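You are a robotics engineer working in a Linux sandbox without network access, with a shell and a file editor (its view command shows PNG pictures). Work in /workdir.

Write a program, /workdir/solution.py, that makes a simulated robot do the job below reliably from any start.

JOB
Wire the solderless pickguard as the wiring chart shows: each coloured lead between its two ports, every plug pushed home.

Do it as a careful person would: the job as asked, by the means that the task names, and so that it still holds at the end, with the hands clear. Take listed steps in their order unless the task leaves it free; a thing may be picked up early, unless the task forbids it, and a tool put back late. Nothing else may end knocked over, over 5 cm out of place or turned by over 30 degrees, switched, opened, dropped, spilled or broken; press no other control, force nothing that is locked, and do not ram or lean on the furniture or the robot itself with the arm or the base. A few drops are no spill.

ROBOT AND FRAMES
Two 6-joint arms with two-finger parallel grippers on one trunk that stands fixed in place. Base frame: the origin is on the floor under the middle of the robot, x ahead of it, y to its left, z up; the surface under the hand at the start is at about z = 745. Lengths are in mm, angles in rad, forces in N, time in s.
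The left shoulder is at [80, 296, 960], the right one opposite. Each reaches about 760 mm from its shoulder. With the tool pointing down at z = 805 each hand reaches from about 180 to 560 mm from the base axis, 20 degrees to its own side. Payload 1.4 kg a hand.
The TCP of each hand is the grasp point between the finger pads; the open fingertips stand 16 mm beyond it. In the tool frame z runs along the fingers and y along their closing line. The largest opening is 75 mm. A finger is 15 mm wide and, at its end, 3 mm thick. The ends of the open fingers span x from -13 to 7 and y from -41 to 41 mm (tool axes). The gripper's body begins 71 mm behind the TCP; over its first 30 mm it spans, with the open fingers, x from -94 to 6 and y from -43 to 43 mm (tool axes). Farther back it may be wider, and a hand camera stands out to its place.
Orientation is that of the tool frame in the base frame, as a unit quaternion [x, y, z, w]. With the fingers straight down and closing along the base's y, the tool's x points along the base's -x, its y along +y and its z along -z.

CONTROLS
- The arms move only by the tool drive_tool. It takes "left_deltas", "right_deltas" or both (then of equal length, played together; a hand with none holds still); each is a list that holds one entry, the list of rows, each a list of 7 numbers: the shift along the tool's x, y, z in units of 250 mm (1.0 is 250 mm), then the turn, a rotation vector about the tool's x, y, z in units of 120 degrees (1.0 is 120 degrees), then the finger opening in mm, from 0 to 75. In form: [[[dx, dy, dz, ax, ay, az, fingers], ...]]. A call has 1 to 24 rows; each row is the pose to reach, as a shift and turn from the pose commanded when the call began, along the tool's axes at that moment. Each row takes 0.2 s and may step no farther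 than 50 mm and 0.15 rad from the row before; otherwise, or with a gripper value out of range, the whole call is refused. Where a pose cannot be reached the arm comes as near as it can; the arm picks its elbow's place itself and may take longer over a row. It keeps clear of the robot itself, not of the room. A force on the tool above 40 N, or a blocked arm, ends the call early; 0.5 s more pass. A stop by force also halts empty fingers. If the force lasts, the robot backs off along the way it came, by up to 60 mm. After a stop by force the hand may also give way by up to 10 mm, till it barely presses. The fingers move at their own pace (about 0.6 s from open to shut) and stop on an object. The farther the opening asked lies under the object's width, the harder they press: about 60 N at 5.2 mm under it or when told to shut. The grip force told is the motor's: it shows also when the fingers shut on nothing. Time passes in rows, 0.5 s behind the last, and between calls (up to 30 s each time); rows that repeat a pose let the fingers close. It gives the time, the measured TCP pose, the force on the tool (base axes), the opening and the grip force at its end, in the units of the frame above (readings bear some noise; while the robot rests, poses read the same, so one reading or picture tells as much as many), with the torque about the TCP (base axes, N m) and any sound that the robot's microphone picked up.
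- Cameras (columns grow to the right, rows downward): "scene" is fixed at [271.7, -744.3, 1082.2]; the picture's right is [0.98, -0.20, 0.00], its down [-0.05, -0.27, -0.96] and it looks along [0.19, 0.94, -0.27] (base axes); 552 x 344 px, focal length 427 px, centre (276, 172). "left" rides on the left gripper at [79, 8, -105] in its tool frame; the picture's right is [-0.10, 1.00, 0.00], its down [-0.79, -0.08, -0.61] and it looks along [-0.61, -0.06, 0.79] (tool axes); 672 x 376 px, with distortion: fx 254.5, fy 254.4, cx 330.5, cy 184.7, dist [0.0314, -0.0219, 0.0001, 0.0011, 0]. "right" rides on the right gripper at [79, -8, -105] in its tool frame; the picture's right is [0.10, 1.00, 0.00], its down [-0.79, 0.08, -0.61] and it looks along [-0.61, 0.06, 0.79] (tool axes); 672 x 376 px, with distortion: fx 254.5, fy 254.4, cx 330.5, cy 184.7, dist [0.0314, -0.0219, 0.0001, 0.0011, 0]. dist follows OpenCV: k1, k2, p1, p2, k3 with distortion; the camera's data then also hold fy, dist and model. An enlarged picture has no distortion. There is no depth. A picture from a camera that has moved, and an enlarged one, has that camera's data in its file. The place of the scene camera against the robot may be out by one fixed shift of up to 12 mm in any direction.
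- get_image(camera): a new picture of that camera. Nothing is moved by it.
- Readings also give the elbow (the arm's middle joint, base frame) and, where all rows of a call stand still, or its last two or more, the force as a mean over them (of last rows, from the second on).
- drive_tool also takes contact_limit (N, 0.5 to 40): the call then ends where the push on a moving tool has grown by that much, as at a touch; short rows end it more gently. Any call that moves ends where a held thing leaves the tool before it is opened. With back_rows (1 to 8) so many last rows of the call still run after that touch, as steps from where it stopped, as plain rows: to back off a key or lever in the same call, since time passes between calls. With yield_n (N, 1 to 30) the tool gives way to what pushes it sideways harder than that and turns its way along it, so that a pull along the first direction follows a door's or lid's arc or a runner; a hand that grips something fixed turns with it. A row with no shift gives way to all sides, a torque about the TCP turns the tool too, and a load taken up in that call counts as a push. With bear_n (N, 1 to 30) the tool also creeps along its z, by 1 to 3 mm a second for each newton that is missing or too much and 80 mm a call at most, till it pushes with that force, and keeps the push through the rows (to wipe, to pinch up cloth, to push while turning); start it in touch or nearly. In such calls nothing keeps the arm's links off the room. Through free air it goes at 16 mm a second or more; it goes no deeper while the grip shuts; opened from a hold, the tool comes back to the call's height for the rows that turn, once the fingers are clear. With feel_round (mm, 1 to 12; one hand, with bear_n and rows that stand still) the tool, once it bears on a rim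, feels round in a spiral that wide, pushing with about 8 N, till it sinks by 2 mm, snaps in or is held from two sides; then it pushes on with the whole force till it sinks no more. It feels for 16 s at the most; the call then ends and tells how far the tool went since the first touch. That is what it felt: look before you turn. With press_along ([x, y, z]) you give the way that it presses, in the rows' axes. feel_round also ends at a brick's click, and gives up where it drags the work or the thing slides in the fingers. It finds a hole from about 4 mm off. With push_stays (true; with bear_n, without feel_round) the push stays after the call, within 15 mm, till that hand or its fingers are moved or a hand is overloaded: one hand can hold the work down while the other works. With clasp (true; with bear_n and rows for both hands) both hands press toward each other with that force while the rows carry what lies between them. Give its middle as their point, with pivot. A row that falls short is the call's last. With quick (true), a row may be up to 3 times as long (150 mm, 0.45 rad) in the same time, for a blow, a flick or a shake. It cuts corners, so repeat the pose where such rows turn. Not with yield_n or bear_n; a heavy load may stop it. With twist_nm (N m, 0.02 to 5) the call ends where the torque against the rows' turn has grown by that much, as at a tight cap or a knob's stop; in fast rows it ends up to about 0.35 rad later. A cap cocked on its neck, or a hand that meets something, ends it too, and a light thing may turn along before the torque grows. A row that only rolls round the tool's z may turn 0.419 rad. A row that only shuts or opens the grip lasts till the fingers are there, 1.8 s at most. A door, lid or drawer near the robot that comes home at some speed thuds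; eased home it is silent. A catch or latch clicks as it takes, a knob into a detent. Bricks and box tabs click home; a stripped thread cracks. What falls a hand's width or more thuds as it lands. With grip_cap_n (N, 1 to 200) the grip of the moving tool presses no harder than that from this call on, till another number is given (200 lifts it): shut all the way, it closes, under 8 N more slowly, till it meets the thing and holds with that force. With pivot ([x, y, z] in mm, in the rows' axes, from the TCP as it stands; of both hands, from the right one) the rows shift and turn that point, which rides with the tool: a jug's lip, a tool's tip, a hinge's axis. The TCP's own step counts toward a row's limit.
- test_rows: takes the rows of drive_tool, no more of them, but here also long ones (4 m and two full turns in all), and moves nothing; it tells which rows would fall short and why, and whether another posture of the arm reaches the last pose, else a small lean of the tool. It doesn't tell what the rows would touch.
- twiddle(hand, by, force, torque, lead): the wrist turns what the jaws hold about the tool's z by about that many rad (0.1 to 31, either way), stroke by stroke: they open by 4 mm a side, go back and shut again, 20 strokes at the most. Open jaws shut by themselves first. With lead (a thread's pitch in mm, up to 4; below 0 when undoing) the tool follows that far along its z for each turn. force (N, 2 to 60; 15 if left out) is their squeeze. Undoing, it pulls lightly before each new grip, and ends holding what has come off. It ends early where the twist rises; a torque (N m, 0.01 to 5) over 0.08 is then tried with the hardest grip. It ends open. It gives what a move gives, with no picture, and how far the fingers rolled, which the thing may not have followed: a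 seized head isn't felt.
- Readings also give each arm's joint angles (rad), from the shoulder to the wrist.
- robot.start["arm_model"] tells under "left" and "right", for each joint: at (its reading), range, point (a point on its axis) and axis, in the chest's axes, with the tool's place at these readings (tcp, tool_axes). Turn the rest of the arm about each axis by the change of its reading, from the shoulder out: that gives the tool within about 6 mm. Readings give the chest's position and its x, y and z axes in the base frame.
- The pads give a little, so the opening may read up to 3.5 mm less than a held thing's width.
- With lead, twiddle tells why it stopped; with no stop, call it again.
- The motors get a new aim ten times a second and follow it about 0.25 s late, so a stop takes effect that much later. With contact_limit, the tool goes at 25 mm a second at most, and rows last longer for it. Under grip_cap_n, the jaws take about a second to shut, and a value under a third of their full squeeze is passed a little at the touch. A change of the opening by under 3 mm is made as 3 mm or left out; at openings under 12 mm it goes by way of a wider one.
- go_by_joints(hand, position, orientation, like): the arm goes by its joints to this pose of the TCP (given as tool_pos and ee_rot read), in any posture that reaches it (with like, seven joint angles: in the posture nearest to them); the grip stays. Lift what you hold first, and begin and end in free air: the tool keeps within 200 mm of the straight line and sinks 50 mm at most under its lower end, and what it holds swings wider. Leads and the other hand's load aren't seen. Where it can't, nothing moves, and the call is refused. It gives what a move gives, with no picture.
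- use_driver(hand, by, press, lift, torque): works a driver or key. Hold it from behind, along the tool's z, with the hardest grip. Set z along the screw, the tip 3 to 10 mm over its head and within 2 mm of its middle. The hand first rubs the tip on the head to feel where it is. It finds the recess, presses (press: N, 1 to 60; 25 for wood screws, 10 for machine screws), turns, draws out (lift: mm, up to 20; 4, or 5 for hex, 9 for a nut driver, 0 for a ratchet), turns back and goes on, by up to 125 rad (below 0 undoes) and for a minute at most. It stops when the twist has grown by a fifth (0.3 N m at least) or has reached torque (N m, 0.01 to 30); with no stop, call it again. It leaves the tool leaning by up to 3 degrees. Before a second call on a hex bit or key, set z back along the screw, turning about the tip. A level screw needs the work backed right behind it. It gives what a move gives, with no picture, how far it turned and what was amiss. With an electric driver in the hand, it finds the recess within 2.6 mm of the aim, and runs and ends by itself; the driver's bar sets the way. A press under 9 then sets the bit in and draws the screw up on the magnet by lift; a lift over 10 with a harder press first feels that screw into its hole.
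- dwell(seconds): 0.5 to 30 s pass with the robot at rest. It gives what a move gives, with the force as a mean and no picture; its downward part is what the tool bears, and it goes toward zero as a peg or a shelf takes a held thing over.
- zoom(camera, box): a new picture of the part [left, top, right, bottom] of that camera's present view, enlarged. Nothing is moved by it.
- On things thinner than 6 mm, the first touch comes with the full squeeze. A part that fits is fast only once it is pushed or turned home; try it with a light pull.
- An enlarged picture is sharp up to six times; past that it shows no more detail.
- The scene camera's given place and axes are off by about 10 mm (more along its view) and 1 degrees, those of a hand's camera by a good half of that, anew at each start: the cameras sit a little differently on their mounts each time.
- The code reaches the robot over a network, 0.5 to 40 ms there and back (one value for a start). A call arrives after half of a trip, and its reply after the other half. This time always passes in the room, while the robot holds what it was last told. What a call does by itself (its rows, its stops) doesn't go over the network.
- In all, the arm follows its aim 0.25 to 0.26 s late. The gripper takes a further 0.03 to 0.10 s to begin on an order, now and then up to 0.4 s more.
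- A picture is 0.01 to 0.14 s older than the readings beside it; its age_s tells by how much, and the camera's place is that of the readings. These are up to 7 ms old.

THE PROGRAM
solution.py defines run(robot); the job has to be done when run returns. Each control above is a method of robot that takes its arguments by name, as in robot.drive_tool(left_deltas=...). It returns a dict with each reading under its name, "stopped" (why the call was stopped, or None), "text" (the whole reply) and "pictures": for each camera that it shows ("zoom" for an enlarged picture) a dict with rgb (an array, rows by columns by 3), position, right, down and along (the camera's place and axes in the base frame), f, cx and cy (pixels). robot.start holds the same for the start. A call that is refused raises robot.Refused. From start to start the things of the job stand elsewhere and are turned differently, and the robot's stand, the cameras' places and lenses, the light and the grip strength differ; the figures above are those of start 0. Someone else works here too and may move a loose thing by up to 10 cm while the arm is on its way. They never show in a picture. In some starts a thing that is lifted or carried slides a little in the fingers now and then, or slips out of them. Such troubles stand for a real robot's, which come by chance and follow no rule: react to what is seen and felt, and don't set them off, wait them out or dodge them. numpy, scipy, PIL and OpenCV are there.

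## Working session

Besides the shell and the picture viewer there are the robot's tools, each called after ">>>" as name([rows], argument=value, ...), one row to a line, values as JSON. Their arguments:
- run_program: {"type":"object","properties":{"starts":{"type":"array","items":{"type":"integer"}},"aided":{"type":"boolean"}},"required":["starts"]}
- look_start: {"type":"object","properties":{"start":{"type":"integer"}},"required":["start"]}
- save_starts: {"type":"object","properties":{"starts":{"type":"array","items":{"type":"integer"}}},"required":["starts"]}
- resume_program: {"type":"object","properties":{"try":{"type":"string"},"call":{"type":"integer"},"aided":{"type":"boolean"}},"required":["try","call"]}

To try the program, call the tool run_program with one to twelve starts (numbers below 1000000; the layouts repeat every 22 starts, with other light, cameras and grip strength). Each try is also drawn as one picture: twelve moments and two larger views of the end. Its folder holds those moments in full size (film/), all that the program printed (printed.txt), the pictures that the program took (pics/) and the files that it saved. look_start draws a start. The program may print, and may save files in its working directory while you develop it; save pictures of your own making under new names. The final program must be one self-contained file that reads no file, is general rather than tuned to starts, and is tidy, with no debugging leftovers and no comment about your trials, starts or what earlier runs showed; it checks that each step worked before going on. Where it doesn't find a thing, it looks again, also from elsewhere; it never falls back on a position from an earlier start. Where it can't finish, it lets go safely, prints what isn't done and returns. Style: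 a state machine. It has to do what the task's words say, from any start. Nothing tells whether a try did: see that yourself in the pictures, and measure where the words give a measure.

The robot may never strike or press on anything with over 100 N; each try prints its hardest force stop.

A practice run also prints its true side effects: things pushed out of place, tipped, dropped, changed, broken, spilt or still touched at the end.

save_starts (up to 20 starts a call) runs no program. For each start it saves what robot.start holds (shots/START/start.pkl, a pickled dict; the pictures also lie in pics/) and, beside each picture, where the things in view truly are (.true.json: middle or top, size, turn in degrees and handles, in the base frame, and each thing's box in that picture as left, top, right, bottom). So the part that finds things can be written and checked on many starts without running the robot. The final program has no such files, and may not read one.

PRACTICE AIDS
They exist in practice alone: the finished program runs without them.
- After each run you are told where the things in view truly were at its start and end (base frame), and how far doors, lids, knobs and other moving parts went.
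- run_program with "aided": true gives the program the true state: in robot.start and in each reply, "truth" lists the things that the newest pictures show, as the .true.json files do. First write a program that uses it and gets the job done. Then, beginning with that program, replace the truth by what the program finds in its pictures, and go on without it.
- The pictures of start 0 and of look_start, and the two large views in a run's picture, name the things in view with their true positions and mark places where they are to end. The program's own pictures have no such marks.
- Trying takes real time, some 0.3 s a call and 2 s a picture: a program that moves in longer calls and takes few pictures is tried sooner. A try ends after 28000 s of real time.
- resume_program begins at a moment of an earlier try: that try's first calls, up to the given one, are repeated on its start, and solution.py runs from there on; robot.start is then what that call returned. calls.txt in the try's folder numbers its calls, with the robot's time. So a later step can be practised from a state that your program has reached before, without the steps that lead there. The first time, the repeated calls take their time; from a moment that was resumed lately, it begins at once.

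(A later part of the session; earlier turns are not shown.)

```bash
cd /workdir; cat dev/skills.py
```

```text
from plugs import *

# ---------------------------------------------------------------------------
# Moving one plug from hole to hole
# ---------------------------------------------------------------------------

OPEN = 24.0
TRAVEL, HIGH = 140.0, 270.0
PADS = np.array([0.5, 0.0, 10.5])
NOSE_VIEW = (2, 0, 20)
HOVER = 3.5
STIFFNESS = 1.5
MIN_GAP = 18.0
DETOUR = np.array([0.15, 0.15, 0.2, 0.4, 0.4, 0.5])
LEANS = (12, 16, 20, 24, 28, 32)
AIMS = ((0.4, 0), (0.4, 0), (0.4, 0), (1.3, 0), (-0.6, 0), (0.4, 0.7), (0.4, -0.7), (2.0, 0), (-1.5, 0))


def grasp_pose(place, lean, height=0.0):
    """The tool frame that holds an upright plug standing at a place."""
    return pointing(place + (10.5 + height) * UP, lean) @ shift(*-PADS)


def upright_hold(lean):
    """A plug's frame in the tool's frame, with its cord leading away from the camera."""
    return inv(grasp_pose(np.zeros(3), lean))


def lean_of(hold):
    return np.degrees(np.arctan2(-hold[0, 2], -hold[2, 2]))


def is_square(hold):
    """Whether a hold serves to plug in: across the plug's width, from its top, and with the cord away from the camera."""
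    return hold[1, 1] > 0.9 and 5 < lean_of(hold) < 40


def width_in(hold):
    """How wide a plug is between the pads."""
    return np.abs(hold[1, :3]) @ (10, 12, NOSE + BODY)


def squared(hold):
    """A plug's frame in the tool's frame as the flat pads leave it."""
    up = unit(hold[:3, 2] * (1, 0, 1))
    side = np.array([0, np.sign(hold[1, 1]), 0])
    return frame(np.c_[np.cross(side, up), side, up], hold[:3, 3] * (1, 0, 1))


def shut_on(hand, plug, seen, square):
    """Grip a plug that has the given frame. Only a square hold, across its width and facing ahead, serves to plug it in."""
    hand.grip(0)
    if not (9.0 < hand.width < 12.2 if square else hand.width > 7):
        raise Trouble(f"the fingers did not close on the {plug.colour} plug")
    hold = inv(hand.pose) @ seen
    hand.plug, hand.hold, hand.square, hand.missed = plug, squared(hold) if square else hold, square, False


def let_go(hand):
    hand.grip(max(OPEN, hand.opening))
    hand.plug = None


def raised(pose):
    """A pose lifted to the height for travel; the hand leans more, as its wrist needs that."""
    rise = max(0, TRAVEL - pose[2, 3])
    return about(pose[:3, 3] + rise * UP, turn("y", -min(12, rise / 6))) @ shift(0, 0, rise) @ pose


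def gap(hand, pose, opening, other_pose=None):
    """How far a hand at a pose is from the other hand, at its present pose or another, with their wrists and forearms."""
    other = hand.other
    (a, a_radii), (b, b_radii) = hand.body(pose, opening), other.body(other.pose if other_pose is None else other_pose, other.width)
    return (cdist(a, b) - a_radii[:, None] - b_radii).min()


def slackened(ways):
    """The ways of two hands that hold a lead, shifted toward each other so that the cord stays slack."""
    boots = np.array([[pose @ hand.hold @ shift(*BOOT) for pose in way] for hand, way in ways.items()])
    apart, signs = (boots[1] - boots[0])[:, :3, 3], np.array([1, -1])
    lengths = np.linalg.norm(apart, axis=1)
    bends = np.arccos(0.999 * (boots[..., :3, 0] * unit(apart)).sum(2).T * signs) / np.pi
    allowed = np.minimum(np.linspace(lengths[0], lengths[-1], len(lengths)), CORD - 8 - 35 * (bends ** 2).sum(1))
    excess = unit(apart) * np.maximum(0, lengths - allowed)[:, None] / 2
    return {hand: [shift(*(sign * d)) @ pose for pose, d in zip(ways[hand], excess)] for sign, hand in zip(signs, ways)}


def glide(options, detours, margin=MIN_GAP, pace=15):
    """Move one hand, or both with a lead between them, while the arms keep clear of each other. Gives the option taken, or None.

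    Each option holds a goal for each hand. The first that is reached directly is taken; else so many detours are tried.
    """
    lead, dice = next(iter(options[0])), np.random.default_rng(0)
    gaps = np.minimum(margin, gap(lead, lead.pose, lead.width) + 3 * np.arange(14))
    least_room = min(0.03, *(hand.room(hand.pose) for hand in options[0])) - 0.01
    tries = [(k, np.zeros((2, 6))) for k in range(len(options))]
    tries += [(k % min(len(options), 8), dice.normal(0, DETOUR, (2, 6))) for k in range(detours)]
    for k, detour in tries:
        ways = {hand: hand.swing(hand.pose, goal, 15, d) for (hand, goal), d in zip(options[k].items(), detour)}
        ways = {hand: way[1:] for hand, way in (slackened(ways) if lead.other in ways else ways).items()}
        steps = zip(ways[lead], ways.get(lead.other, [None] * 14), gaps)
        if (all(gap(lead, pose, lead.width, other_pose) > least for pose, other_pose, least in steps)
                and all(hand.room(pose) > least_room for hand, way in ways.items() for pose in way)):
            lead.bench.note('glide', lead, k=k, of=len(options), detour=np.abs(detour).max(), margin=margin)  # DEV
            go_together(ways, pace)
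            return k
    return None


def resting_pose(hand):
    return hand.bench.base @ pointing((290, 330 * hand.side, 990), 20)


def resting(hand):
    return np.linalg.norm((hand.pose - resting_pose(hand))[:3, 3]) < 40


def rest(hand):
    """Take an empty hand up and out of the other's way."""
    if resting(hand):
        return
    for margin in (35, 12) if hand.pose[2, 3] > HIGH else ():
        if glide([{hand: resting_pose(hand)}], 300, margin, pace=40) is not None:
            return
    hand.go(hand.swing(raised(hand.pose), resting_pose(hand)), pace=40)


def withdraw(hand):
    """Open the hand, draw it back along its fingers and take it out of the way."""
    let_go(hand)
    if not resting(hand):
        hand.go(hand.swing(hand.pose, hand.pose @ shift(0, 0, -40)), pace=10)
        rest(hand)


def travel(hand, goal, opening):
    """Take the empty hand up, across and down to a pose."""
    rest(hand.other)
    start = hand.pose
    if np.linalg.norm(goal[:2, 3] - start[:2, 3]) > 12:
        hand.go([raised(start), raised(goal)], opening, pace=35)
        hand.fix()
    hand.go([goal], opening)


def inspect(hand, plug, lean):
    """Look at a plug from close above its hole, if need be from two places. Gives its frame, or None if it is gone.

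    Cords may hide the edges of a plug in a port, so that one counts as gone only if the port looks empty.
    """
    place, gone = HOLES[plug.hole], plug.hole in RACK_HOLES
    for back, height in ((0, 20), (7, 34)):
        travel(hand, grasp_pose(place - (back, 0, 0), lean, height), OPEN)
        hand.fix(apply(inv(hand.pose), place + 9 * UP))
        standing = sight_standing(hand, plug, hand.pose @ hand.mount)
        if standing is not None:
            return standing
        gone = gone or looks_empty(hand, plug.hole)
    if not gone:
        return plug.frame_in(plug.hole)
    print(f"the {plug.colour} plug is not in {plug.hole}")
    plug.hole, plug.proud = None, False
    return None


def grasp(hand, plug, lean):
    """Grip a plug in its hole. Tells whether it stood there."""
    standing = inspect(hand, plug, lean)
    if standing is None:
        return False
    goal = grasp_pose(standing[:3, 3], lean)
    for _ in range(5):
        hand.creep(goal)
        hand.fix()
        if (np.abs(goal[:3, 3] - hand.pose[:3, 3]) < (1.4, 2.0, 1.0)).all():
            break
    shut_on(hand, plug, frame(plug.frame_in(plug.hole)[:3, :3], standing[:3, 3]), plug.facing > 0)
    return True


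def draw(hand):
    """Draw the gripped plug out of its hole."""
    hand.bench.sounds = ""
    for rise in (17, 6, 6) if hand.plug.hole in PORTS else (11,):
        hand.rise(rise, pace=3)
        if "pop" in hand.bench.sounds:
            break
    hand.plug.hole, hand.plug.proud = None, False
    if hand.square:
        hand.fix(NOSE_VIEW)
        sight_held(hand)


def carry_path(bench, start, goal):
    """Places for a held plug on its way, with its nose clear of all that stands there."""
    n = int(np.linalg.norm((goal - start)[:2]) / 8) + 2
    places = np.linspace(start, goal, n)
    need = bench.clear_height(places) + NOSE + 8
    apart = np.linalg.norm(places[:, None, :2] - places[:, :2], axis=2)
    places[:, 2] = np.maximum(places[:, 2], (need - 1.0 * apart).max(1))
    return [*places, goal]


def carry(hand, hole, way=()):
    """Bring the held plug upright over a hole, by way of other places. Up there it is tilted, if the arm needs that."""
    start, goal = hand.pose @ hand.hold, hand.plug.frame_in(hole, NOSE + 10)
    for tilt in (0, 10, 20, 30):
        stops = [frame(goal[:3, :3], place) @ turn("y", -tilt) for place in way]
        stops = [stop for stop in stops if hand.room(stop @ inv(hand.hold)) > 0.12]
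        if len(stops) == len(way):
            break
    poses = []
    for a, b in zip((start, *stops), (*stops, goal)):
        places = carry_path(hand.bench, a[:3, 3], b[:3, 3])
        poses += [frame(blend(a, b, (k + 1) / len(places))[:3, :3], place) @ inv(hand.hold) for k, place in enumerate(places)]
    hand.bench.note('carry', hand, tilt=tilt, stops=len(stops), of=len(way))  # DEV
    hand.go(poses, pace=12)
    hand.fix()


def nose_from(hand, hole):
    """Where the tip of the held plug's nose is, from the mouth of a hole."""
    return apply(hand.pose @ hand.hold, -NOSE * UP) - HOLES[hole]


def snapped(hand):
    return hand.bench.sounds.rfind("snap") > hand.bench.sounds.rfind("pop")


def rock(hand):
    """Rock a pressed plug about its nose, and ease it toward the shoulder. A soft arm jams it against the port's far wall."""
    start, inward = hand.aim, unit((hand.chain.points[0] - hand.read[:3, 3]) * (1, 1, 0))
    rocked = start @ about(apply(hand.hold, -NOSE * UP), turn("y", 4))
    play(rows_through({hand: [rocked, shift(*(3 * inward)) @ rocked, shift(*(5 * inward)) @ start, start]}, 3))


def press(hand, free, depth):
    """Push the held plug down till it resists firmly, and ease off till it barely presses. Gives the depth that is left.

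    `free` is the force before any touch, and `depth` how far below the port's mouth the nose is aimed.
    """
    home, push = lambda: hand.plug.hole or snapped(hand), lambda: hand.force[2] - free
    while push() < (18 if home() else 23) and depth < 33:
        step = np.clip((24 - push()) / STIFFNESS, 2, 4)
        hand.rise(-step, pace=2)
        depth += step
    hand.bench.note('push', hand, depth=depth, force=hand.force[2] - free, snapped=snapped(hand))  # DEV
    if home():
        hand.rise(depth - NOSE - 5, pace=4)
        return NOSE + 5
    ease = max(0, push() - 7) / STIFFNESS
    rock(hand)
    hand.bench.note('rocked', hand, force=hand.force[2] - free, snapped=snapped(hand))  # DEV
    if not home():
        hand.rise(ease, pace=4)
        depth -= ease
    return press(hand, free, depth) if home() else depth


def line_up(hand, hole, offset):
    """Bring the held plug's nose just over a port. Gives the tool's pose for that."""
    over = lambda: shift(*offset, 0) @ hand.plug.frame_in(hole, NOSE + HOVER) @ inv(hand.hold)
    for _ in range(4):
        hand.creep(over())
        hand.fix(NOSE_VIEW)
        sight_held(hand)
        hand.bench.note('line', hand, miss=nose_from(hand, hole), F=hand.force)  # DEV
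        if np.abs(nose_from(hand, hole) - (*offset, HOVER)).max() < 2.5:
            break
    while hand.creeps < 3:
        hand.creep(over())
        hand.bench.note('line', hand, miss=nose_from(hand, hole))  # DEV
    return over()


def insert(hand, hole):
    """Push the held plug home in a port. Where it lands on the rim, that tells how far from the camera it sits."""
    plug = hand.plug
    for offset in AIMS:
        over = line_up(hand, hole, offset)
        free, hand.bench.sounds = hand.force[2], ""
        try:
            hand.creep(over, HOVER + 11)
            depth = press(hand, free, 11)
        except Stopped:
            if not snapped(hand):
                raise
            depth = press(hand, free, NOSE + 3)
        plug.hole = hole if snapped(hand) else None
        hand.fix(NOSE_VIEW, keep=False)
        sight_held(hand)
        height = nose_from(hand, hole)[2]
        hand.bench.note('sunk', hand, nose=nose_from(hand, hole), F=hand.force)  # DEV
        if plug.hole:
            plug.proud = height > 1.7 - NOSE
            return
        sight = unit(apply(hand.hold, -NOSE * UP) - hand.mount[:3, 3])
        error = np.interp(height, (-7, -2, 2, 7), (-6, -1, 1, 6))
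        hand.hold = shift(*(sight * -error / (hand.pose[2, :3] @ sight))) @ hand.hold
        hand.rise(max(depth, 0) + 8, pace=4)
    hand.square, hand.missed = not hand.missed, True
    raise Missed(f"the {plug.colour} plug does not go into {hole}")


def leave(hand):
    """Take the hand off a seated plug."""
    let_go(hand)
    hand.rise(28, pace=8)
```

```bash
cd /workdir; cat dev/pair.py
```

```text
from skills import *

# ---------------------------------------------------------------------------
# Taking both plugs of a lead, one in each hand
# ---------------------------------------------------------------------------

APART = 104.0
OVERBEND = 18.0
CATCH_PLACES = ((405, 95, 1090), (455, 25, 1090), (470, 110, 1180), (480, 20, 1170), (450, 110, 1250), (400, 20, 1250),
                (420, 110, 1330), (390, 20, 1330), (400, 90, 1400))
SQUARE_HOLDS = [upright_hold(lean) for lean in LEANS[::2]]
MAKESHIFT_HOLDS = [turn("z", roll) @ upright_hold(lean) for roll in (0, 180) for lean in range(60, 181, 30)]
MAKESHIFT_HOLDS += [shift(*PADS) @ turn("z", roll) @ turn("x", side) @ shift(0, 0, -5) for roll in (0, 180) for side in (90, -90)]


def lift_clear(hand, centre=None):
    """Raise the held plug, in an arc about the other end of its cord if that is known, till that end hangs free."""
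    start = hand.pose
    boot, lean = apply(start @ hand.hold, BOOT), np.degrees(np.arctan2(start[0, 2], -start[2, 2]))
    if boot[2] > 250:
        return
    centre = boot * (1, 1, 0) + 26 * UP if centre is None else centre
    out, poses = (boot - centre) * (1, 1, 0), []
    for k, (a, radius) in enumerate(((15, 141), (30, 138), (45, 136), (62, 135), (70, 175))):
        place = centre + unit(out) * min(np.linalg.norm(out), radius * np.cos(a * DEGREE))
        place[2] = max(boot[2], centre[2] + radius * np.sin(a * DEGREE))
        poses.append(shift(*(place - boot)) @ blend(start, pointing(start[:3, 3], lean + 15), k / 5))
    hand.go(poses, pace=12)
    hand.go([pointing(poses[-1][:3, 3] + 70 * UP, lean + 27)], pace=20)


def present(holder, looks):
    """Hold the lead high, with the fingers level and the cord leaving toward the other arm; for every second look, away."""
    s, flip = holder.side, -1 if looks % 2 else 1
    pose = pointing((0, 0, 0), 78) @ turn("z", -78 * s * flip * np.sign(holder.hold[0, 0]))
    back = -(turn("z", -58 * s) @ pose @ holder.hold)[:3, 0]
    heading = -s * np.clip(s * np.degrees(np.arctan2(back[1], back[0])), 0, 64)
    pose = holder.bench.base @ shift(460, 150 * s, 1320 - 40 * (looks // 2 % 2)) @ turn("z", heading) @ pose
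    holder.go(holder.swing(holder.pose, pose))


def hanging_from(holder):
    """The usual frame of the plug that hangs from a held one: its top faces the other arm."""
    boot = apply(holder.pose @ holder.hold, BOOT + (26, 0, -21)) - (CORD - 22) * UP
    top = -(holder.bench.base @ turn("z", 46 * holder.side))[:3, 0]
    return frame(np.c_[UP, np.cross(top, UP), top], boot) @ shift(*-BOOT)


def sight_hanging(hand, plug, usual, lean):
    """Bring the free hand before the hanging plug, and find that. A lead that lay loose may hang in any way."""
    trust = 0.12 if hand.other.square and plug.facing < 0 else 0.03
    for back, reach in ((70, 34), (120, 62)):
        hand.go([usual @ inv(upright_hold(lean)) @ shift(0, 0, -back)], 50, pace=40)
        seen = sight_loose(hand, plug.colour, usual, reach, 180, trust)
        if seen is not None:
            return seen
    raise Trouble(f"the {plug.colour} plug is not seen hanging from its cord")


def sight_again(hand, plug, expected, reach, spread, trust):
    seen = sight_loose(hand, plug.colour, expected, reach, spread, trust)
    if seen is None:
        raise Trouble(f"the {plug.colour} plug is lost from sight")
    return seen


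def turned_toward(a, b, degrees):
    """Direction a, turned by so much toward direction b."""
    return Rot.from_rotvec(unit(np.cross(a, b)) * degrees * DEGREE).apply(a)


def overbent(hanging):
    """The direction in which to draw a plug's cord to undo a kink behind it: a little beyond straight, as it springs back."""
    return turned_toward(STRAIGHT, hanging, -min(OVERBEND, np.degrees(np.arccos(min(1, hanging @ STRAIGHT)))))


def stances(holder, hanging):
    """Ways to take a hanging plug to a place for catching. High up, the holder has to raise its fingers for that.

    Gives the holder's pose with the fingers raised, and the motions open to it from there, each with its merit.
    """
    boot, axis = apply(holder.pose @ holder.hold, BOOT), unit(np.cross(holder.pose[:3, 2], UP))
    places = apply(holder.bench.base, np.array(CATCH_PLACES) * (1, holder.side, 1))
    motions = [(degrees, shift(*place) @ turn("z", degrees) @ shift(*-apply(hanging, MIDDLE)))
               for place, degrees in product(places, range(-105, 106, 15))]
    for rise in (0, 17, -17, 34, 51):
        pose = about(boot, frame(Rot.from_rotvec(axis * rise * DEGREE).as_matrix())) @ holder.pose
        rooms = [holder.room(motion @ pose) for _, motion in motions]
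        yield pose, [(min(room, 0.3) - abs(degrees) / 1000 - abs(rise) / 300, motion)
                     for room, (degrees, motion) in zip(rooms, motions) if room > 0.08]
        motions = [option for room, option in zip(rooms, motions) if room < 0.2]


def arrangements(hand, hanging, holds):
    """Ways to get one of the holds on a plug that hangs askew: the merit, the plug's motion, the holder's pose and the hold."""
    up = hanging[2, :3]
    for (holding, motions), hold in product(stances(hand.other, hanging), holds):
        opening, poses = width_in(hold) + 24, [hanging @ inv(hold) @ shift(0, 0, -back) for back in (0, 70)]
        ways = [up] if is_square(hold) else [up, overbent(up)]
        cord = apply(hold, np.vstack([BOOT + np.outer(range(40, 120, 10), way) for way in ways]))
        slack = cdist(cord, hand_points(opening)).min()
        for merit, motion in motions if slack > 12 else ():
            room = min(hand.room(motion @ poses[0]), 0.5)
            if room > 0.1 and hand.room(motion @ poses[1]) > 0.05:
                clear = min(6 + slack, *(gap(hand, motion @ pose, opening, motion @ holding) for pose in poses))
                merit += room + min(clear, 40) / 100 - is_square(hold) * abs(lean_of(hold) - 24) / 100
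                if clear > MIN_GAP:
                    yield merit, motion, motion @ holding, hold


def arrange(hand, hanging, options):
    """Move the lead and bring the free hand before its hanging plug. Gives the plug's frame, and the hold to take."""
    _, motion, holding, hold = max(options, key=lambda option: option[0])
    hand.bench.note('arrange', hand, u=hanging[2, :3], tool=hold[2, :3], pads=hold[1, :3], score=_, at=apply(inv(hand.bench.base) @ motion @ hanging, MIDDLE), turn=untwist(motion)[5] / DEGREE, rise=angle(holding, motion @ hand.other.pose), n=len(options))  # DEV
    holder, goal = hand.other, motion @ hanging @ inv(hold) @ shift(0, 0, -70)
    rest(hand)
    holder.go(holder.swing(holder.pose, holding), pace=20)
    hand.go([*hand.swing(hand.pose, goal @ shift(0, 0, -30)), goal], width_in(hold) + 24, pace=35)
    return motion @ hanging, hold


def close_in(hand, plug, seen, pose_for, opening):
    """Bring the pads round a free plug by sight; pose_for(frame) gives the tool's pose for that. Gives the plug's frame."""
    for step in range(8):
        goal = pose_for(seen)
        miss = apply(inv(hand.pose) @ goal, PADS) - PADS
        if (np.abs(miss) < ((2.0, 3.0, 1.3) if step < 4 else (3.5, 5.0, 4.0))).all():
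            break
        if step < 2:
            hand.go([goal @ shift(0, 0, -30 * (step == 0))], opening, pace=12)
        else:
            hand.creep(hand.pose @ shift(*miss))
        again = sight_loose(hand, plug.colour, seen, 10, 40, 0.15) if step else sight_again(hand, plug, seen, 12, 40, 0.12)
        seen = seen if again is None else again
    return seen


def catch(hand, plug, lean):
    """Grip the plug that hangs from the other hand, and tell whether it hung within reach.

    It is gripped from its top; only after several looks does a makeshift hold do.
    """
    expected, hold = hanging_from(hand.other), upright_hold(lean)
    plug.looks += 1
    seen = sight_hanging(hand, plug, expected, lean)
    for _ in range(3):
        if angle(seen, expected) < 40 and hand.room(seen @ inv(hold)) > 0.02:
            break
        options = list(arrangements(hand, seen, SQUARE_HOLDS))
        if not options and plug.looks > 1:
            options = list(arrangements(hand, seen, MAKESHIFT_HOLDS))
        if not options:
            hand.bench.note('no way', hand, u=seen[2, :3], looks=plug.looks)  # DEV
            return False
        expected, hold = arrange(hand, seen, options)
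        seen = sight_again(hand, plug, expected, 28, 180, 0.06)
    seen = close_in(hand, plug, seen, lambda seen: seen @ inv(hold), width_in(hold) + 24)
    shut_on(hand, plug, seen, is_square(hold))
    plug.facing, plug.hanging, plug.looks = 1, seen[2, :3], 0
    if hand.square:
        hand.close = hand.shot(NOSE_VIEW, 5.5)
        sight_held(hand)
    return True


def poses_to_point(hand, leaving, place, along):
    """Poses that bring the held plug's boot to a place, and one of its directions along another."""
    boot = hand.hold @ shift(*BOOT)
    start = hand.pose @ boot
    least = Rot.align_vectors([along], [start[:3, :3] @ leaving])[0]
    turns = [Rot.from_rotvec(along * spin * DEGREE) * least for spin in range(-180, 180, 30)]
    poses = [frame(R.as_matrix() @ start[:3, :3], place) @ inv(boot) for R in turns]
    return [pose for pose in poses if hand.room(pose) > 0.15]


def face_each_other(giver, leaving, kept_leaving, detours):
    """Bring the hands side by side, so that each plug has the other in a given direction of its own.

    Gives the direction toward the giver's plug; None if the arms cannot do it.
    """
    keeper, base, options = giver.other, giver.bench.base, []
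    middle = apply(base, (430, 0, 1120))
    for dip, heading in product((60, 40, 20, 0), (-30, 0, 30, 60)):
        along = (base @ turn("z", (90 + heading) * giver.side) @ turn("y", dip))[:3, 0]
        for kept, given in product(poses_to_point(keeper, kept_leaving, middle - 62 * along, along),
                                   poses_to_point(giver, leaving, middle + 62 * along, -along)):
            if gap(giver, given, 30, kept) > MIN_GAP + 3:
                cost = angle(keeper.pose, kept) + angle(giver.pose, given) - 2 * dip
                options.append((cost, along, {keeper: kept, giver: given}))
    options.sort(key=lambda option: option[0])
    chosen = glide([goals for *_, goals in options], detours) if options else None
    chosen is None or giver.bench.note('face', giver, cost=options[chosen][0], along=options[chosen][1], leaving=leaving, n=len(options))  # DEV
    return None if chosen is None else options[chosen][1]


def tauten(hand, along):
    """Draw a hand away from the other till the cord between them pulls, and come back a little."""
    to_aim = lambda mm: shift(*(hand.read[:3, :3] @ hand.pose[:3, :3].T @ along * mm)) @ hand.aim
    pull = lambda: (hand.other.force - hand.force) @ (inv(hand.bench.base)[:3, :3] @ along) / 2
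    hand.settle()
    slack = pull()
    for _ in range(14):
        play({hand: [to_aim(2), to_aim(4)]})
        hand.bench.note('taut', hand, pull=pull() - slack, F=hand.force, G=hand.other.force, apart=np.linalg.norm(apply(hand.pose @ hand.hold, BOOT) - apply(hand.other.pose @ hand.other.hold, BOOT)))  # DEV
        if pull() - slack > 3:
            break
    hand.bench.note('tight', hand, pics=[hand.other.shot((0, 0, 60), 1.5).picture['index'], hand.shot(NOSE_VIEW, 2.5).picture['index']])  # DEV
    play(rows_through({hand: [to_aim(-25)]}, 5))


def eased(hand, direction, limit):
    """A direction of the held plug, turned by up to `limit` degrees away from the gripper's body."""
    ahead = hand.hold[2, :3]
    return turned_toward(direction, ahead, np.clip(np.degrees(np.arccos(direction @ ahead)) - 45, 0, limit))


def give_up_hold(giver):
    """Let a plug go, to hang from the other hand. The cord is first drawn straight behind it, as nearly as the arms allow."""
    for limit, detours in ((0, 0), (15, 0), (0, 150), (15, 150), (30, 150), (50, 300)):
        leaving = eased(giver, overbent(giver.plug.hanging), limit), eased(giver.other, STRAIGHT, 20 + limit)
        along = face_each_other(giver, *leaving, detours)
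        if along is not None:
            giver.bench.note('release', giver, limit=limit)  # DEV
            tauten(giver, along)
            break
    giver.grip(giver.width + 30)
    withdraw(giver)


def part_hands(upper, lower):
    """Take the hands from one above the other to side by side. Tells whether there was a way."""
    s, base = upper.side, upper.bench.base
    goals = {upper: base @ pointing((460, 135 * s, 1220), 65, -25 * s) @ turn("z", 10 * s),
             lower: base @ pointing((460, 40 * s, 1160), 85, 40 * s)}
    return glide([goals], 600) is not None


def bring_down(first, hole):
    """Take both plugs down to the board: the first hand's over the hole, the other's beside it."""
    second = first.other
    pose = lambda hand, place, tilt: shift(*(HOLES[hole] + place)) @ turn("x", -tilt * hand.side) @ inv(hand.hold)
    for swing in np.radians((0, 20, 40)):
        x, y = -APART * np.sin(swing), APART * np.cos(swing) * second.side
        waiting = pose(second, (x, y, 80), 26), pose(second, (x, y, 50), 32)
        if min(map(second.room, waiting)) > 0.08:
            break
    go_together({first: [pose(first, 75 * UP, 12)], second: [waiting[0]]})
    second.fix()
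    first.fix()
    go_together({first: [pose(first, 24 * UP, 0)], second: [waiting[1]]})
    first.fix()


def lay_down(hand):
    """Let go of a plug from just above the board, or above the free front of its base if it is held high."""
    place = (hand.pose @ hand.hold)[:3, 3]
    if place[2] > TRAVEL:
        place[:2] = -105, 70 + 45 * hand.side
        hand.go([grasp_pose(place * (1, 1, 0), 40, 250)])
    place[2] = hand.bench.clear_height([place], 30)[0] + NOSE + 6
    hand.go([grasp_pose(place, 20)], pace=15)
    withdraw(hand)


# ---------------------------------------------------------------------------
# Picking up a plug that lies loose
# ---------------------------------------------------------------------------


def opening_for(pose, lying):
    return min(width_in(inv(pose) @ lying) + 13, 44)


def top_grasps(hands, lying):
    """Ways to grip a lying plug from above, across two flat sides: the cost of each, the hand and its pose."""
    middle, bench = apply(lying, MIDDLE), hands[0].bench
    for axis, lean in product((*lying[:3, 1:3].T, *-lying[:3, 1:3].T), (0, 12, 24)):
        yaw = np.degrees(np.arctan2(-axis[0], axis[1]))
        pose = shift(*middle) @ turn("y", -lean) @ pointing((0, 0, 0), 0, yaw) @ shift(0, 0, -12)
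        skew = np.degrees(np.arccos(min(1, pose[:3, 1] @ axis)))
        hull = apply(pose, hand_points(opening_for(pose, lying)))
        lift = max(0, (bench.clear_height(hull, 2) + 1.5 - hull[:, 2]).max())
        pose = shift(0, 0, lift) @ pose
        for hand in hands if skew < 35 and lift < 5 else ():
            room = min(0.3, *(hand.room(pose @ shift(0, 0, -back)) for back in (0, 50)))
            aside = apply(inv(bench.base), middle)[1] * hand.side
            if room > 0.06:
                yield lift + skew / 8 + abs(yaw) / 60 - 5 * room - aside / 200 - 3 * is_square(inv(pose) @ lying), hand, pose


def loose_plugs(hand, colour):
    """The frames of the plugs of a colour that lie in the hand's view."""
    hand.fix()
    found = [sight_loose(hand, colour, shift(*(place - MIDDLE)), 14, 180, 0) for place in patches(hand, colour)]
    return [lying for lying in found if lying is not None]


def pick_up(hand, plug, lying, pose):
    """Grip a lying plug, for which a tool pose has been chosen from afar."""
    travel(hand, pose @ shift(0, 0, -50), opening_for(pose, lying))
    hand.fix()
    lying = sight_loose(hand, plug.colour, lying, 18, 180, 0.03)
    grasps = [] if lying is None else list(top_grasps([hand], lying))
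    if not grasps:
        raise Trouble(f"the {plug.colour} plug cannot be gripped where it lies")
    pose = min(grasps, key=lambda option: option[0] + angle(option[2], pose) / 30)[2]
    pose_for = lambda seen: shift(*(apply(seen, MIDDLE) - apply(lying, MIDDLE))) @ pose
    seen = close_in(hand, plug, lying, pose_for, opening_for(pose, lying))
    shut_on(hand, plug, seen, is_square(inv(pose) @ lying) and is_square(inv(hand.pose) @ seen))
```

```bash
cd /workdir; cat dev/plugs.py dev/plan.py
```

```text
from bench import *

# ---------------------------------------------------------------------------
# Seeing plugs: in a hole, between the pads, and free
# ---------------------------------------------------------------------------


def sight_standing(hand, plug, camera):
    """The frame of a plug in its hole, from the last enlarged picture; None if it is not there."""
    fits, loose = [], plug.hole in RACK_HOLES
    for yaw in (0, -18, 18) if loose else (0,):
        prior = inv(plug.frame_in(plug.hole) @ turn("z", yaw)) @ camera
        information = doubt(inv(prior), *(((1.2, 1.2, 0.4), (4, 4, 10)) if loose else ((0.05, 0.3, 1.5), (1, 0.3, 2))))
        fits.append(Fit([hand.close], standing_plug, prior, information, (14, 10, 6, 4, 3, 2, 2)))
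    best = max(fits, key=lambda fit: fit.good)
    hand.bench.note('standing', hand, fit=best, plug=plug, frame=camera @ inv(best.camera))  # DEV
    return camera @ inv(best.camera) if best.share > 0.36 and best.count > 50 else None


def looks_empty(hand, port):
    """Whether the last enlarged picture shows the dark mouth of a port in its white top."""
    mouth = np.mgrid[-1:2, -2:3, 0:1].reshape(3, -1).T
    rim = [*product((-4, 4), range(-4, 5, 2), [0]), *product((-2, 0, 2), (-5.2, 5.2), [0])]
    dark, light = (colour_at(hand.close, hand.pose @ hand.mount, HOLES[port] + points) for points in (mouth, rim))
    return dark is not None and light is not None and dark.mean() < 0.45 * light.min()


def sight_held(hand):
    """Find how the plug sits between the pads, from its four level edges in the last enlarged picture.

    How far it is from the camera hardly shows, and is kept; but a long shift is taken as a slide along its axis.
    """
    shot, eye, middle = hand.close, hand.mount[:3, 3], apply(hand.hold, MIDDLE)
    sight = unit((middle - eye) * (1, 0, 1))
    across, steps, clear = np.cross((0, 1, 0), sight), np.arange(-24, 24, 0.1), []
    for strip in (np.arange(-2.4, 2.5, 0.2), np.r_[-5.1:-4.1:0.1, 4.2:5.2:0.1]):
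        grid = middle + steps[:, None, None] * across + strip[:, None] * (0, 1, 0)
        profile = np.log(shot.sample(shot.smooth, shot.project(apply(inv(hand.mount), grid))) + 12).mean(1)
        change = np.linalg.norm(np.roll(profile, 3, 0) - np.roll(profile, -3, 0), axis=1)
        clear.append(change / (change + 0.17))
    corners = (-1.6, 0, -6.6), (-4, 0, 1), (-4.45, 0, BODY), (4, 0, 15.8)
    tilts, shifts = np.arange(-15, 15.1, 0.5), np.arange(-7, 7.01, 0.1)
    seen = np.array([apply(about(middle, turn("y", tilt)) @ hand.hold, corners) for tilt in tilts]) - eye
    places = (seen @ across + (0.4, 1, 0, -1)) / (seen @ sight) * ((middle - eye) @ sight)
    score = sum(np.interp(places[:, k, None] + shifts, steps, profile)
                for k, profile in enumerate((clear[0], clear[1], (clear[0] + clear[1]) / 2, clear[1])))
    i, j = np.unravel_index((score - 0.03 * shifts ** 2 - 0.013 * tilts[:, None] ** 2).argmax(), score.shape)
    near, axis = np.clip(shifts[j], -2, 2), hand.hold[:3, 2]
    hand.hold = shift(*(near * across + (shifts[j] - near) * axis / (axis @ across))) @ about(middle, turn("y", tilts[i])) @ hand.hold
    hand.bench.note('held', hand, hold=hand.hold, a=shifts[j], t=tilts[i], sc=score[i, j], pics=[shot.picture['index']])  # DEV


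def likeness(rgb, colour):
    """From 1 to 0: how like a lead's colour some colours, as shares of white, are."""
    return 1 / (1 + (unlike(rgb, colour) / 3.5) ** 4)


@lru_cache(None)
def plug_looks():
    """A free plug in many attitudes, seen along z: its turn, and for each of its features a place, a map and a weight."""
    looks = []
    for k in range(200):
        view = Rot.from_euler("YZ", (np.arccos(1 - (k + 0.5) / 100), 2.39996 * k)).as_matrix()
        edges = plug_outline(MIDDLE - 180 * view[2])
        across = np.cross(edges.along, view[2])
        length = np.linalg.norm(across, axis=1).cumsum()
        some = np.searchsorted(length, (np.arange(40) + 0.5) / 40 * length[-1])
        edges, across = edges[some], unit(across[some])
        outward = across * np.sign((across * edges.out).sum(1, keepdims=True))
        points = np.vstack([edges.point + outward * (edges.round[:, None] + mm) for mm in (0, -1.5, 1.5)]) - MIDDLE
        points /= 1 + points @ view[2][:, None] / 180
        parts, weights = 8 + edges.colour.argmin(1), np.float32(np.repeat((1, 0.6, -0.6), 40) * (length[-1] * STEP) ** 0.3)
        for roll in range(0, 360, 12):
            R = turn("z", roll)[:3, :3] @ view
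            directions = np.round(np.arctan2(edges.along @ R[1], edges.along @ R[0]) / np.pi * 8).astype(int) % 8
            looks.append((R, points @ R[:2].T, np.r_[directions, parts, parts], weights))
    return looks


class PlugSearch:
    """The search for a free plug in an enlarged picture, near a frame that it is expected to have before the camera.

    `parts` is a second picture. What stands out from the background, and has the lead's colour or is black, shows in its red
    or its green; its blue shows the lead's colour alone.
    """

    def __init__(self, shot, white, colour, expected, trust):
        self.shot, self.parts, self.expected, self.trust, self.fits = shot, copy(shot), expected, trust, []
        self.point = apply(expected, MIDDLE)
        self.pixels_per_mm = shot.f / self.point[2]
        background = cv2.medianBlur(shot.rgb, min(int(24 * self.pixels_per_mm) * 2 + 1, 255))
        change = np.log((shot.smooth + 12) / (background + 12.0))
        apart = (change.mean(2) / 0.2) ** 2 + change.var(2) / 0.042 ** 2
        body = likeness(shot.smooth / white, colour)
        nose = (1 - body * (colour != "black")) / (1 + ((shot.smooth / white).mean(2) / 0.33) ** 6)
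        self.parts.smooth = np.float32(np.dstack([apart / (1 + apart), body, nose]) @ ((60, 60, 0), (40, 0, 100), (0, 40, 0)))

    def feature_maps(self, plane, half):
        """For each square mm of a plane before the camera: the edges in eight directions, the body and the nose."""
        shot, grid = self.shot, np.mgrid[-half:half + 1, -half:half + 1, 0:1].reshape(3, 2 * half + 1, -1).T
        pixels = shot.project(apply(plane, grid))
        rgb, parts = (shot.sample(cv2.GaussianBlur(image, (0, 0), 0.4 * self.pixels_per_mm), pixels)
                      for image in (shot.smooth, self.parts.smooth))
        gx, gy = (cv2.Sobel(np.log(rgb + 12), -1, *d, ksize=1) for d in ((1, 0), (0, 1)))
        change = np.array([np.linalg.norm(gy * np.cos(a) - gx * np.sin(a), axis=2) for a in np.arange(8) * np.pi / 8])
        change = np.maximum(0, change - np.roll(change, 4, 0))
        maps = [*(cv2.GaussianBlur(c / (c + 0.15), (0, 0), 0.5) for c in change), parts[..., 0] / 100, parts[..., 1] / 100]
        return np.float32(maps) * (shot.inside(pixels) & (shot.sample(shot.covered, pixels) == 0))

    def guesses(self, reach, spread):
        """Frames that the plug may have, within `reach` mm and `spread` degrees of the expected one."""
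        right, found, guesses = unit(np.cross((0, 1, 0), self.point)), [], []
        plane = frame(np.c_[right, np.cross(unit(self.point), right), unit(self.point)], self.point)
        windows = sliding_window_view(self.feature_maps(plane, reach + 25), (2 * reach + 1,) * 2, (1, 2))
        attitude = (inv(plane) @ self.expected)[:3, :3]
        for R, places, kinds, weights in plug_looks():
            for scale in (0.88, 1.0, 1.14) if (R * attitude).sum() > 0.99 + 2 * np.cos(spread * DEGREE) else ():
                x, y = np.round(places.T * scale).astype(int) + 25
                score = np.tensordot(weights, windows[kinds, y, x], 1)
                found.append((score.max(), np.unravel_index(score.argmax(), score.shape), scale, R))
        for _, (row, column), scale, R in sorted(found, key=lambda item: -item[0])[:500]:
            plug = frame(plane[:3, :3] @ R, apply(plane, (column - reach, row - reach, 0)) / scale) @ shift(*-MIDDLE)
            if all(angle(plug, other) > 20 or np.linalg.norm((plug - other)[:2, 3]) > 8 for other in guesses):
                guesses.append(plug)
            if len(guesses) > spread / 5:
                break
        return guesses

    def fit(self, start, way=0):
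        """Fit the plug from a guess of its frame: by its outline first (way 0), or by edges farther off (1) or near (2).

        The merit counts the length of the edges that are found, against those that are missing, and the outline's contrast.
        """
        mm, prior = self.pixels_per_mm, inv(start)
        information = doubt(start @ shift(*MIDDLE), 12, 10)
        rough = Fit([self.parts], plug_outline, prior, information, () if way else np.ceil(np.array((3, 2.2, 1.5, 1)) * mm))
        reaches = np.geomspace(max(3, (0.7, 2.4, 0.9)[way] * mm), 2, 7 if way else 4).round()
        fit = Fit([self.shot], loose_plug, prior, information, reaches, rough.camera)
        if fit.count < 60:
            return
        trace, plug = fit.traces[0], inv(fit.camera)
        edges, view = trace.edges, unit(trace.edges.point)
        length = np.linalg.norm(np.cross(edges.along, view), axis=1) * STEP * self.point[2] / edges.point[:, 2] / 50
        found = np.minimum(1, 3 * fit.clear) / (1 + (fit.miss / max(0.9, 0.16 * mm)) ** 4)
        inside, outside = self.shot.sample(self.parts.smooth, [trace.pixels + s * mm * trace.normal for s in (-1, 1)]) / 100
        contrast = np.where(apply(fit.camera, edges.point)[:, 2] < 0, *(inside - outside).T[1::-1])
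        facing = np.clip(np.minimum(-(edges.front * view).sum(1), (edges.back * view).sum(1)) / 0.15, 0, 1)
        fit.merit = length @ np.where(edges.round > 0, found - 0.4 + 0.7 * contrast, (found - 0.1) * facing)
        fit.likeness = inside[:, 2].mean()
        fit.surprise = min(1, angle(plug, self.expected) / 60) + ((plug - self.expected)[2, 3] / 60) ** 2
        self.fits.append(fit)

    def best(self, number):
        """The best fits that differ from each other."""
        best = []
        for fit in sorted(self.fits, key=lambda fit: self.trust * fit.surprise - fit.merit):
            if len(best) < number and all(angle(fit.camera, other.camera) > 8 for other in best):
                best.append(fit)
        return best

    def run(self, reach, spread):
        """The best fit, or None. The body looks alike from several sides, so the best ones are also tried turned over."""
        guesses, dice = self.guesses(reach, spread), np.random.default_rng(0)
        guesses += [shift(*(apply(guess, MIDDLE) - self.point)) @ self.expected for guess in (self.expected, *guesses[:2])]
        for guess, way in product(guesses, (0, 1)):
            self.fit(guess, way)
        for fit, yaw, flip in product(self.best(2), (0, 90, 180, 270), (0, 180)):
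            self.fit(inv(fit.camera) @ about(MIDDLE, turn("z", yaw) @ turn("x", flip)))
        for _ in range(3):
            for fit, way in product(self.best(3), (0, 1, 2) * 2):
                jolt = about(MIDDLE, twist(dice.normal(0, (0.7, 0.7, 0.7, 0.14, 0.14, 0.14))))
                self.fit(shift(*(self.point * dice.normal(0, 0.05))) @ inv(fit.camera) @ jolt, way)
        return next(iter(self.best(1)), None)


def sight_loose(hand, colour, expected, reach, spread, trust):
    """The frame of a free plug, or None. It is searched within `reach` mm and `spread` degrees of an expected frame.

    `trust` is how much the expected attitude and distance count.
    """
    camera = hand.pose @ hand.mount
    expected = inv(camera) @ expected
    shot = hand.shot(apply(hand.mount @ expected, MIDDLE), np.clip(0.72 * expected[2, 3] / (reach + 14), 1.5, 5.5))
    best = PlugSearch(shot, hand.white, colour, expected, trust).run(reach, spread)
    best and hand.bench.note('loose', hand, fit=best, frame=camera @ inv(best.camera), expected=expected, merit=best.merit, colour=colour, white=hand.white, args=(reach, spread, trust))  # DEV
    return camera @ inv(best.camera) if best and best.merit > 0.3 and best.likeness > 0.2 else None


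def patches(hand, colour):
    """Places where the last wide picture shows a patch of a lead's colour, about as big as a plug; the clearest first."""
    shot, camera, bench = hand.wide, hand.pose @ hand.mount, hand.bench
    flat, boxes = np.mgrid[-190:136:2, -430:380:2].reshape(2, -1).T, bench.boxes()
    places = np.c_[flat, bench.clear_height(flat, 0.1) + 7]
    grid = places.reshape(163, -1, 3)
    seen = apply(inv(camera), grid)
    pixels = shot.project(seen)
    sockets = [apply(inv(camera), [*product(*box.reshape(3, 2))]) for box in boxes if box[5] >= PORT_TOP]
    hidden = shot.covered | shot.silhouette([hull for hull in sockets if hull[:, 2].min() > 10], 1)
    shown = shot.inside(pixels) & (seen[..., 2] > 50) & (shot.sample(hidden, pixels) == 0)
    shown &= ~behind(places, camera[:3, 3], boxes).reshape(shown.shape)
    like = np.float32(likeness(shot.sample(shot.smooth, pixels) / hand.white, colour) * shown)
    score = cv2.blur(cv2.erode(like, np.ones((3, 3))), (3, 3)) - 1.2 * cv2.blur(like, (19, 19))
    peaks = (score > 0.2) & (score >= cv2.dilate(score, np.ones((19, 19))))
    return grid[peaks][np.argsort(-score[peaks])][:5]
from pair import *

# ---------------------------------------------------------------------------
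# Planning. Where a hand cannot reach a port, it puts its plug into a free one
# for the time being, and the plugs are then moved on one at a time.
# ---------------------------------------------------------------------------

LONG_LEAN = 24

# Each side of the board is wired from the outside in, so that no slack lies on a free port.
LEFT_LEADS, RIGHT_LEADS, MIDDLE_LEAD = ("white", "yellow", "red"), ("orange", "black", "purple", "green"), "blue"


def least_lean(hand, place):
    """The least lean with which a hand works at a place with ease, else at all; None if it is out of reach."""
    for lean in LEANS:
        room = min(hand.room(shift(5, 0, 0) @ grasp_pose(place, lean, height)) for height in (30, 0))
        if room > (0.2 if lean < LONG_LEAN else 0.1):
            return lean
    return None


def spans(a, b):
    """Whether a cord is long enough for plugs in these two ports."""
    return np.linalg.norm(HOLES[a] - HOLES[b]) < CORD - 30


def in_line(a, b):
    """Whether the cord of a plug in one port is likely to lie on another."""
    x, y, _ = HOLES[b] - HOLES[a]
    return x > 25 and abs(y) < 0.9 * x


def left_of(a, b):
    """Whether one place is left of another. Of two that are nearly in line, the nearer counts as the left one."""
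    return (a - b) @ (-0.1, 1, 0) > 0


def crosses(start, goal, fixed):
    """Whether a plug has to pass its partner on its way, which leaves a coil in the cord."""
    return left_of(start, fixed) != left_of(goal, fixed)


def outward(colour):
    """The side of the board, along its y, on which the slack of a lead is laid."""
    return 1 if colour in LEFT_LEADS else -1


def lifted_way(colour, start, port, fixed):
    """The way to a port for a plug whose partner is seated: so high that the cord does not drag round other plugs.

    A plug that ends up as the outer one goes out with the slack before it comes in.
    """
    outer = {fixed, port} == set(CHART[colour]) and left_of(HOLES[port], HOLES[fixed]) == (outward(colour) > 0)
    end = HOLES[fixed] + (8, 100 * outward(colour), 0) if outer else HOLES[port]
    places = np.linspace(start, end, 7)
    apart = np.linalg.norm((places - HOLES[fixed])[:, :2], axis=1)
    places[:, 2] = PORT_TOP + np.sqrt(np.maximum((CORD - 42) ** 2 - apart ** 2, 35 ** 2))
    return places


class Planner:
    def __init__(self, bench):
        self.hands, self.to_base = bench.hands, inv(bench.base)
        self.lean = {(hand, port): least_lean(hand, HOLES[port]) for hand in self.hands for port in PORTS}
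        self.misses = Counter()

    @contextmanager
    def trying(self, hand, port):
        """A hand that falls short of a port has to lean more there. One that misses it had better use another."""
        try:
            yield
        except OutOfReach:
            self.lean[hand, port] = next((lean for lean in LEANS if lean > (self.lean[hand, port] or 99) + 4), None)
            self.walks.cache_clear()
            raise
        except Missed:
            self.misses[hand, port] += 1
            self.walks.cache_clear()
            raise

    def strain(self, hand, port, lean):
        """The cost of plugging into a port, in moves of a plug. An arm that has to lean far aims badly."""
        return lean / 100 + 1.5 * (lean >= LONG_LEAN) + 10 * (lean > LONG_LEAN) + 3 * self.misses[hand, port]

    def leftward(self, place):
        return apply(self.to_base, place)[1]

    def nearest_hand(self, place):
        """The lean and the hand that best reach a place."""
        options = [(least_lean(hand, place) or 99, hand) for hand in self.hands]
        lean, hand = min(options, key=lambda option: (option[0], -option[1].side * self.leftward(place)))
        if lean not in LEANS:
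            raise Trouble("a plug is out of reach")
        return lean, hand

    def mover(self, a, b):
        """The strain, the lean and the hand that take a plug from one port to another; None if neither hand can."""
        leans = {hand: max(self.lean[hand, a], self.lean[hand, b]) for hand in self.hands
                 if self.lean[hand, a] and self.lean[hand, b]}
        options = [(self.strain(hand, b, lean), lean, hand) for hand, lean in leans.items()]
        side = self.leftward((HOLES[a] + HOLES[b]) / 2)
        return min(options, key=lambda option: (option[0], -option[2].side * side), default=None)

    @lru_cache(None)
    def walks(self, goal, taken):
        """For each pair of ports that a lead's plugs may stand in: the cost of going on to the goal, and the next pair."""
        best, queue = {}, [(0.0, goal, goal), (0.0, goal[::-1], goal)]
        free = [port for port in PORTS if port not in taken]
        movers = {pair: self.mover(*pair) for pair in product(PORTS, PORTS)}
        while queue:
            cost, pair, after = heapq.heappop(queue)
            if pair in best:
                continue
            best[pair] = cost, after
            for k, port in product((0, 1), free):
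                moved, fixed = pair[k], pair[1 - k]
                before = (fixed, port) if k else (port, fixed)
                if before not in best and port not in pair and spans(port, fixed) and movers[port, moved]:
                    risk = 4 * crosses(HOLES[port], HOLES[moved], HOLES[fixed]) + 5 * in_line(fixed, moved)
                    heapq.heappush(queue, (cost + 1 + movers[port, moved][0] + risk, before, pair))
        return best

    def ports_for(self, hand):
        """The ports that a hand can serve, with the plug as it holds it or may catch it, and the strain of each."""
        limit = max(LEANS[0], lean_of(hand.hold) + 3.9) if hand.plug else LEANS[-1]
        leans = {port: self.lean[hand, port] or 99 for port in PORTS}
        return {port: self.strain(hand, port, lean) for port, lean in leans.items() if lean <= limit}

    def first_ports(self, colour, taken, left, right):
        """The best two ports to put a lead's plugs into first, among those given for each hand."""
        options = [(cost + 4 * left_of(HOLES[b], HOLES[a]) + left[a] + right[b], (a, b))
                   for (a, b), (cost, _) in self.walks(CHART[colour], taken).items()
                   if a in left and b in right and taken.isdisjoint((a, b))]
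        if not options:
            raise Trouble(f"the ports of the {colour} lead are out of reach")
        return min(options)[1]

    def order(self):
        """The side of the board that is farther from the robot's middle comes first, while the other's ports are free."""
        sides = LEFT_LEADS + RIGHT_LEADS if self.leftward(np.zeros(3)) > 0 else RIGHT_LEADS + LEFT_LEADS
        return [*sides, MIDDLE_LEAD]


def doubtful(planner, plugs, side):
    """Those plugs on one side of the board that do not show well down in their ports, seen from above."""
    plugs = [plug for plug in plugs if (HOLES[plug.hole][1] + 30) * side > 0]
    if not plugs:
        return
    place = np.array([-75, 40 if side > 0 else -90, 170])
    hand = planner.nearest_hand(place * (1, 1, 0.3))[1]
    travel(hand, pointing(place, 15), 75)
    hand.fix()
    for plug in plugs:
        fit = hand.look_closely(apply(inv(hand.pose), HOLES[plug.hole] + 9 * UP), hand.pose @ hand.mount)
        standing = sight_standing(hand, plug, fit.camera)
        if standing is None or standing[2, 3] > PORT_TOP + 0.7:
            yield plug
```

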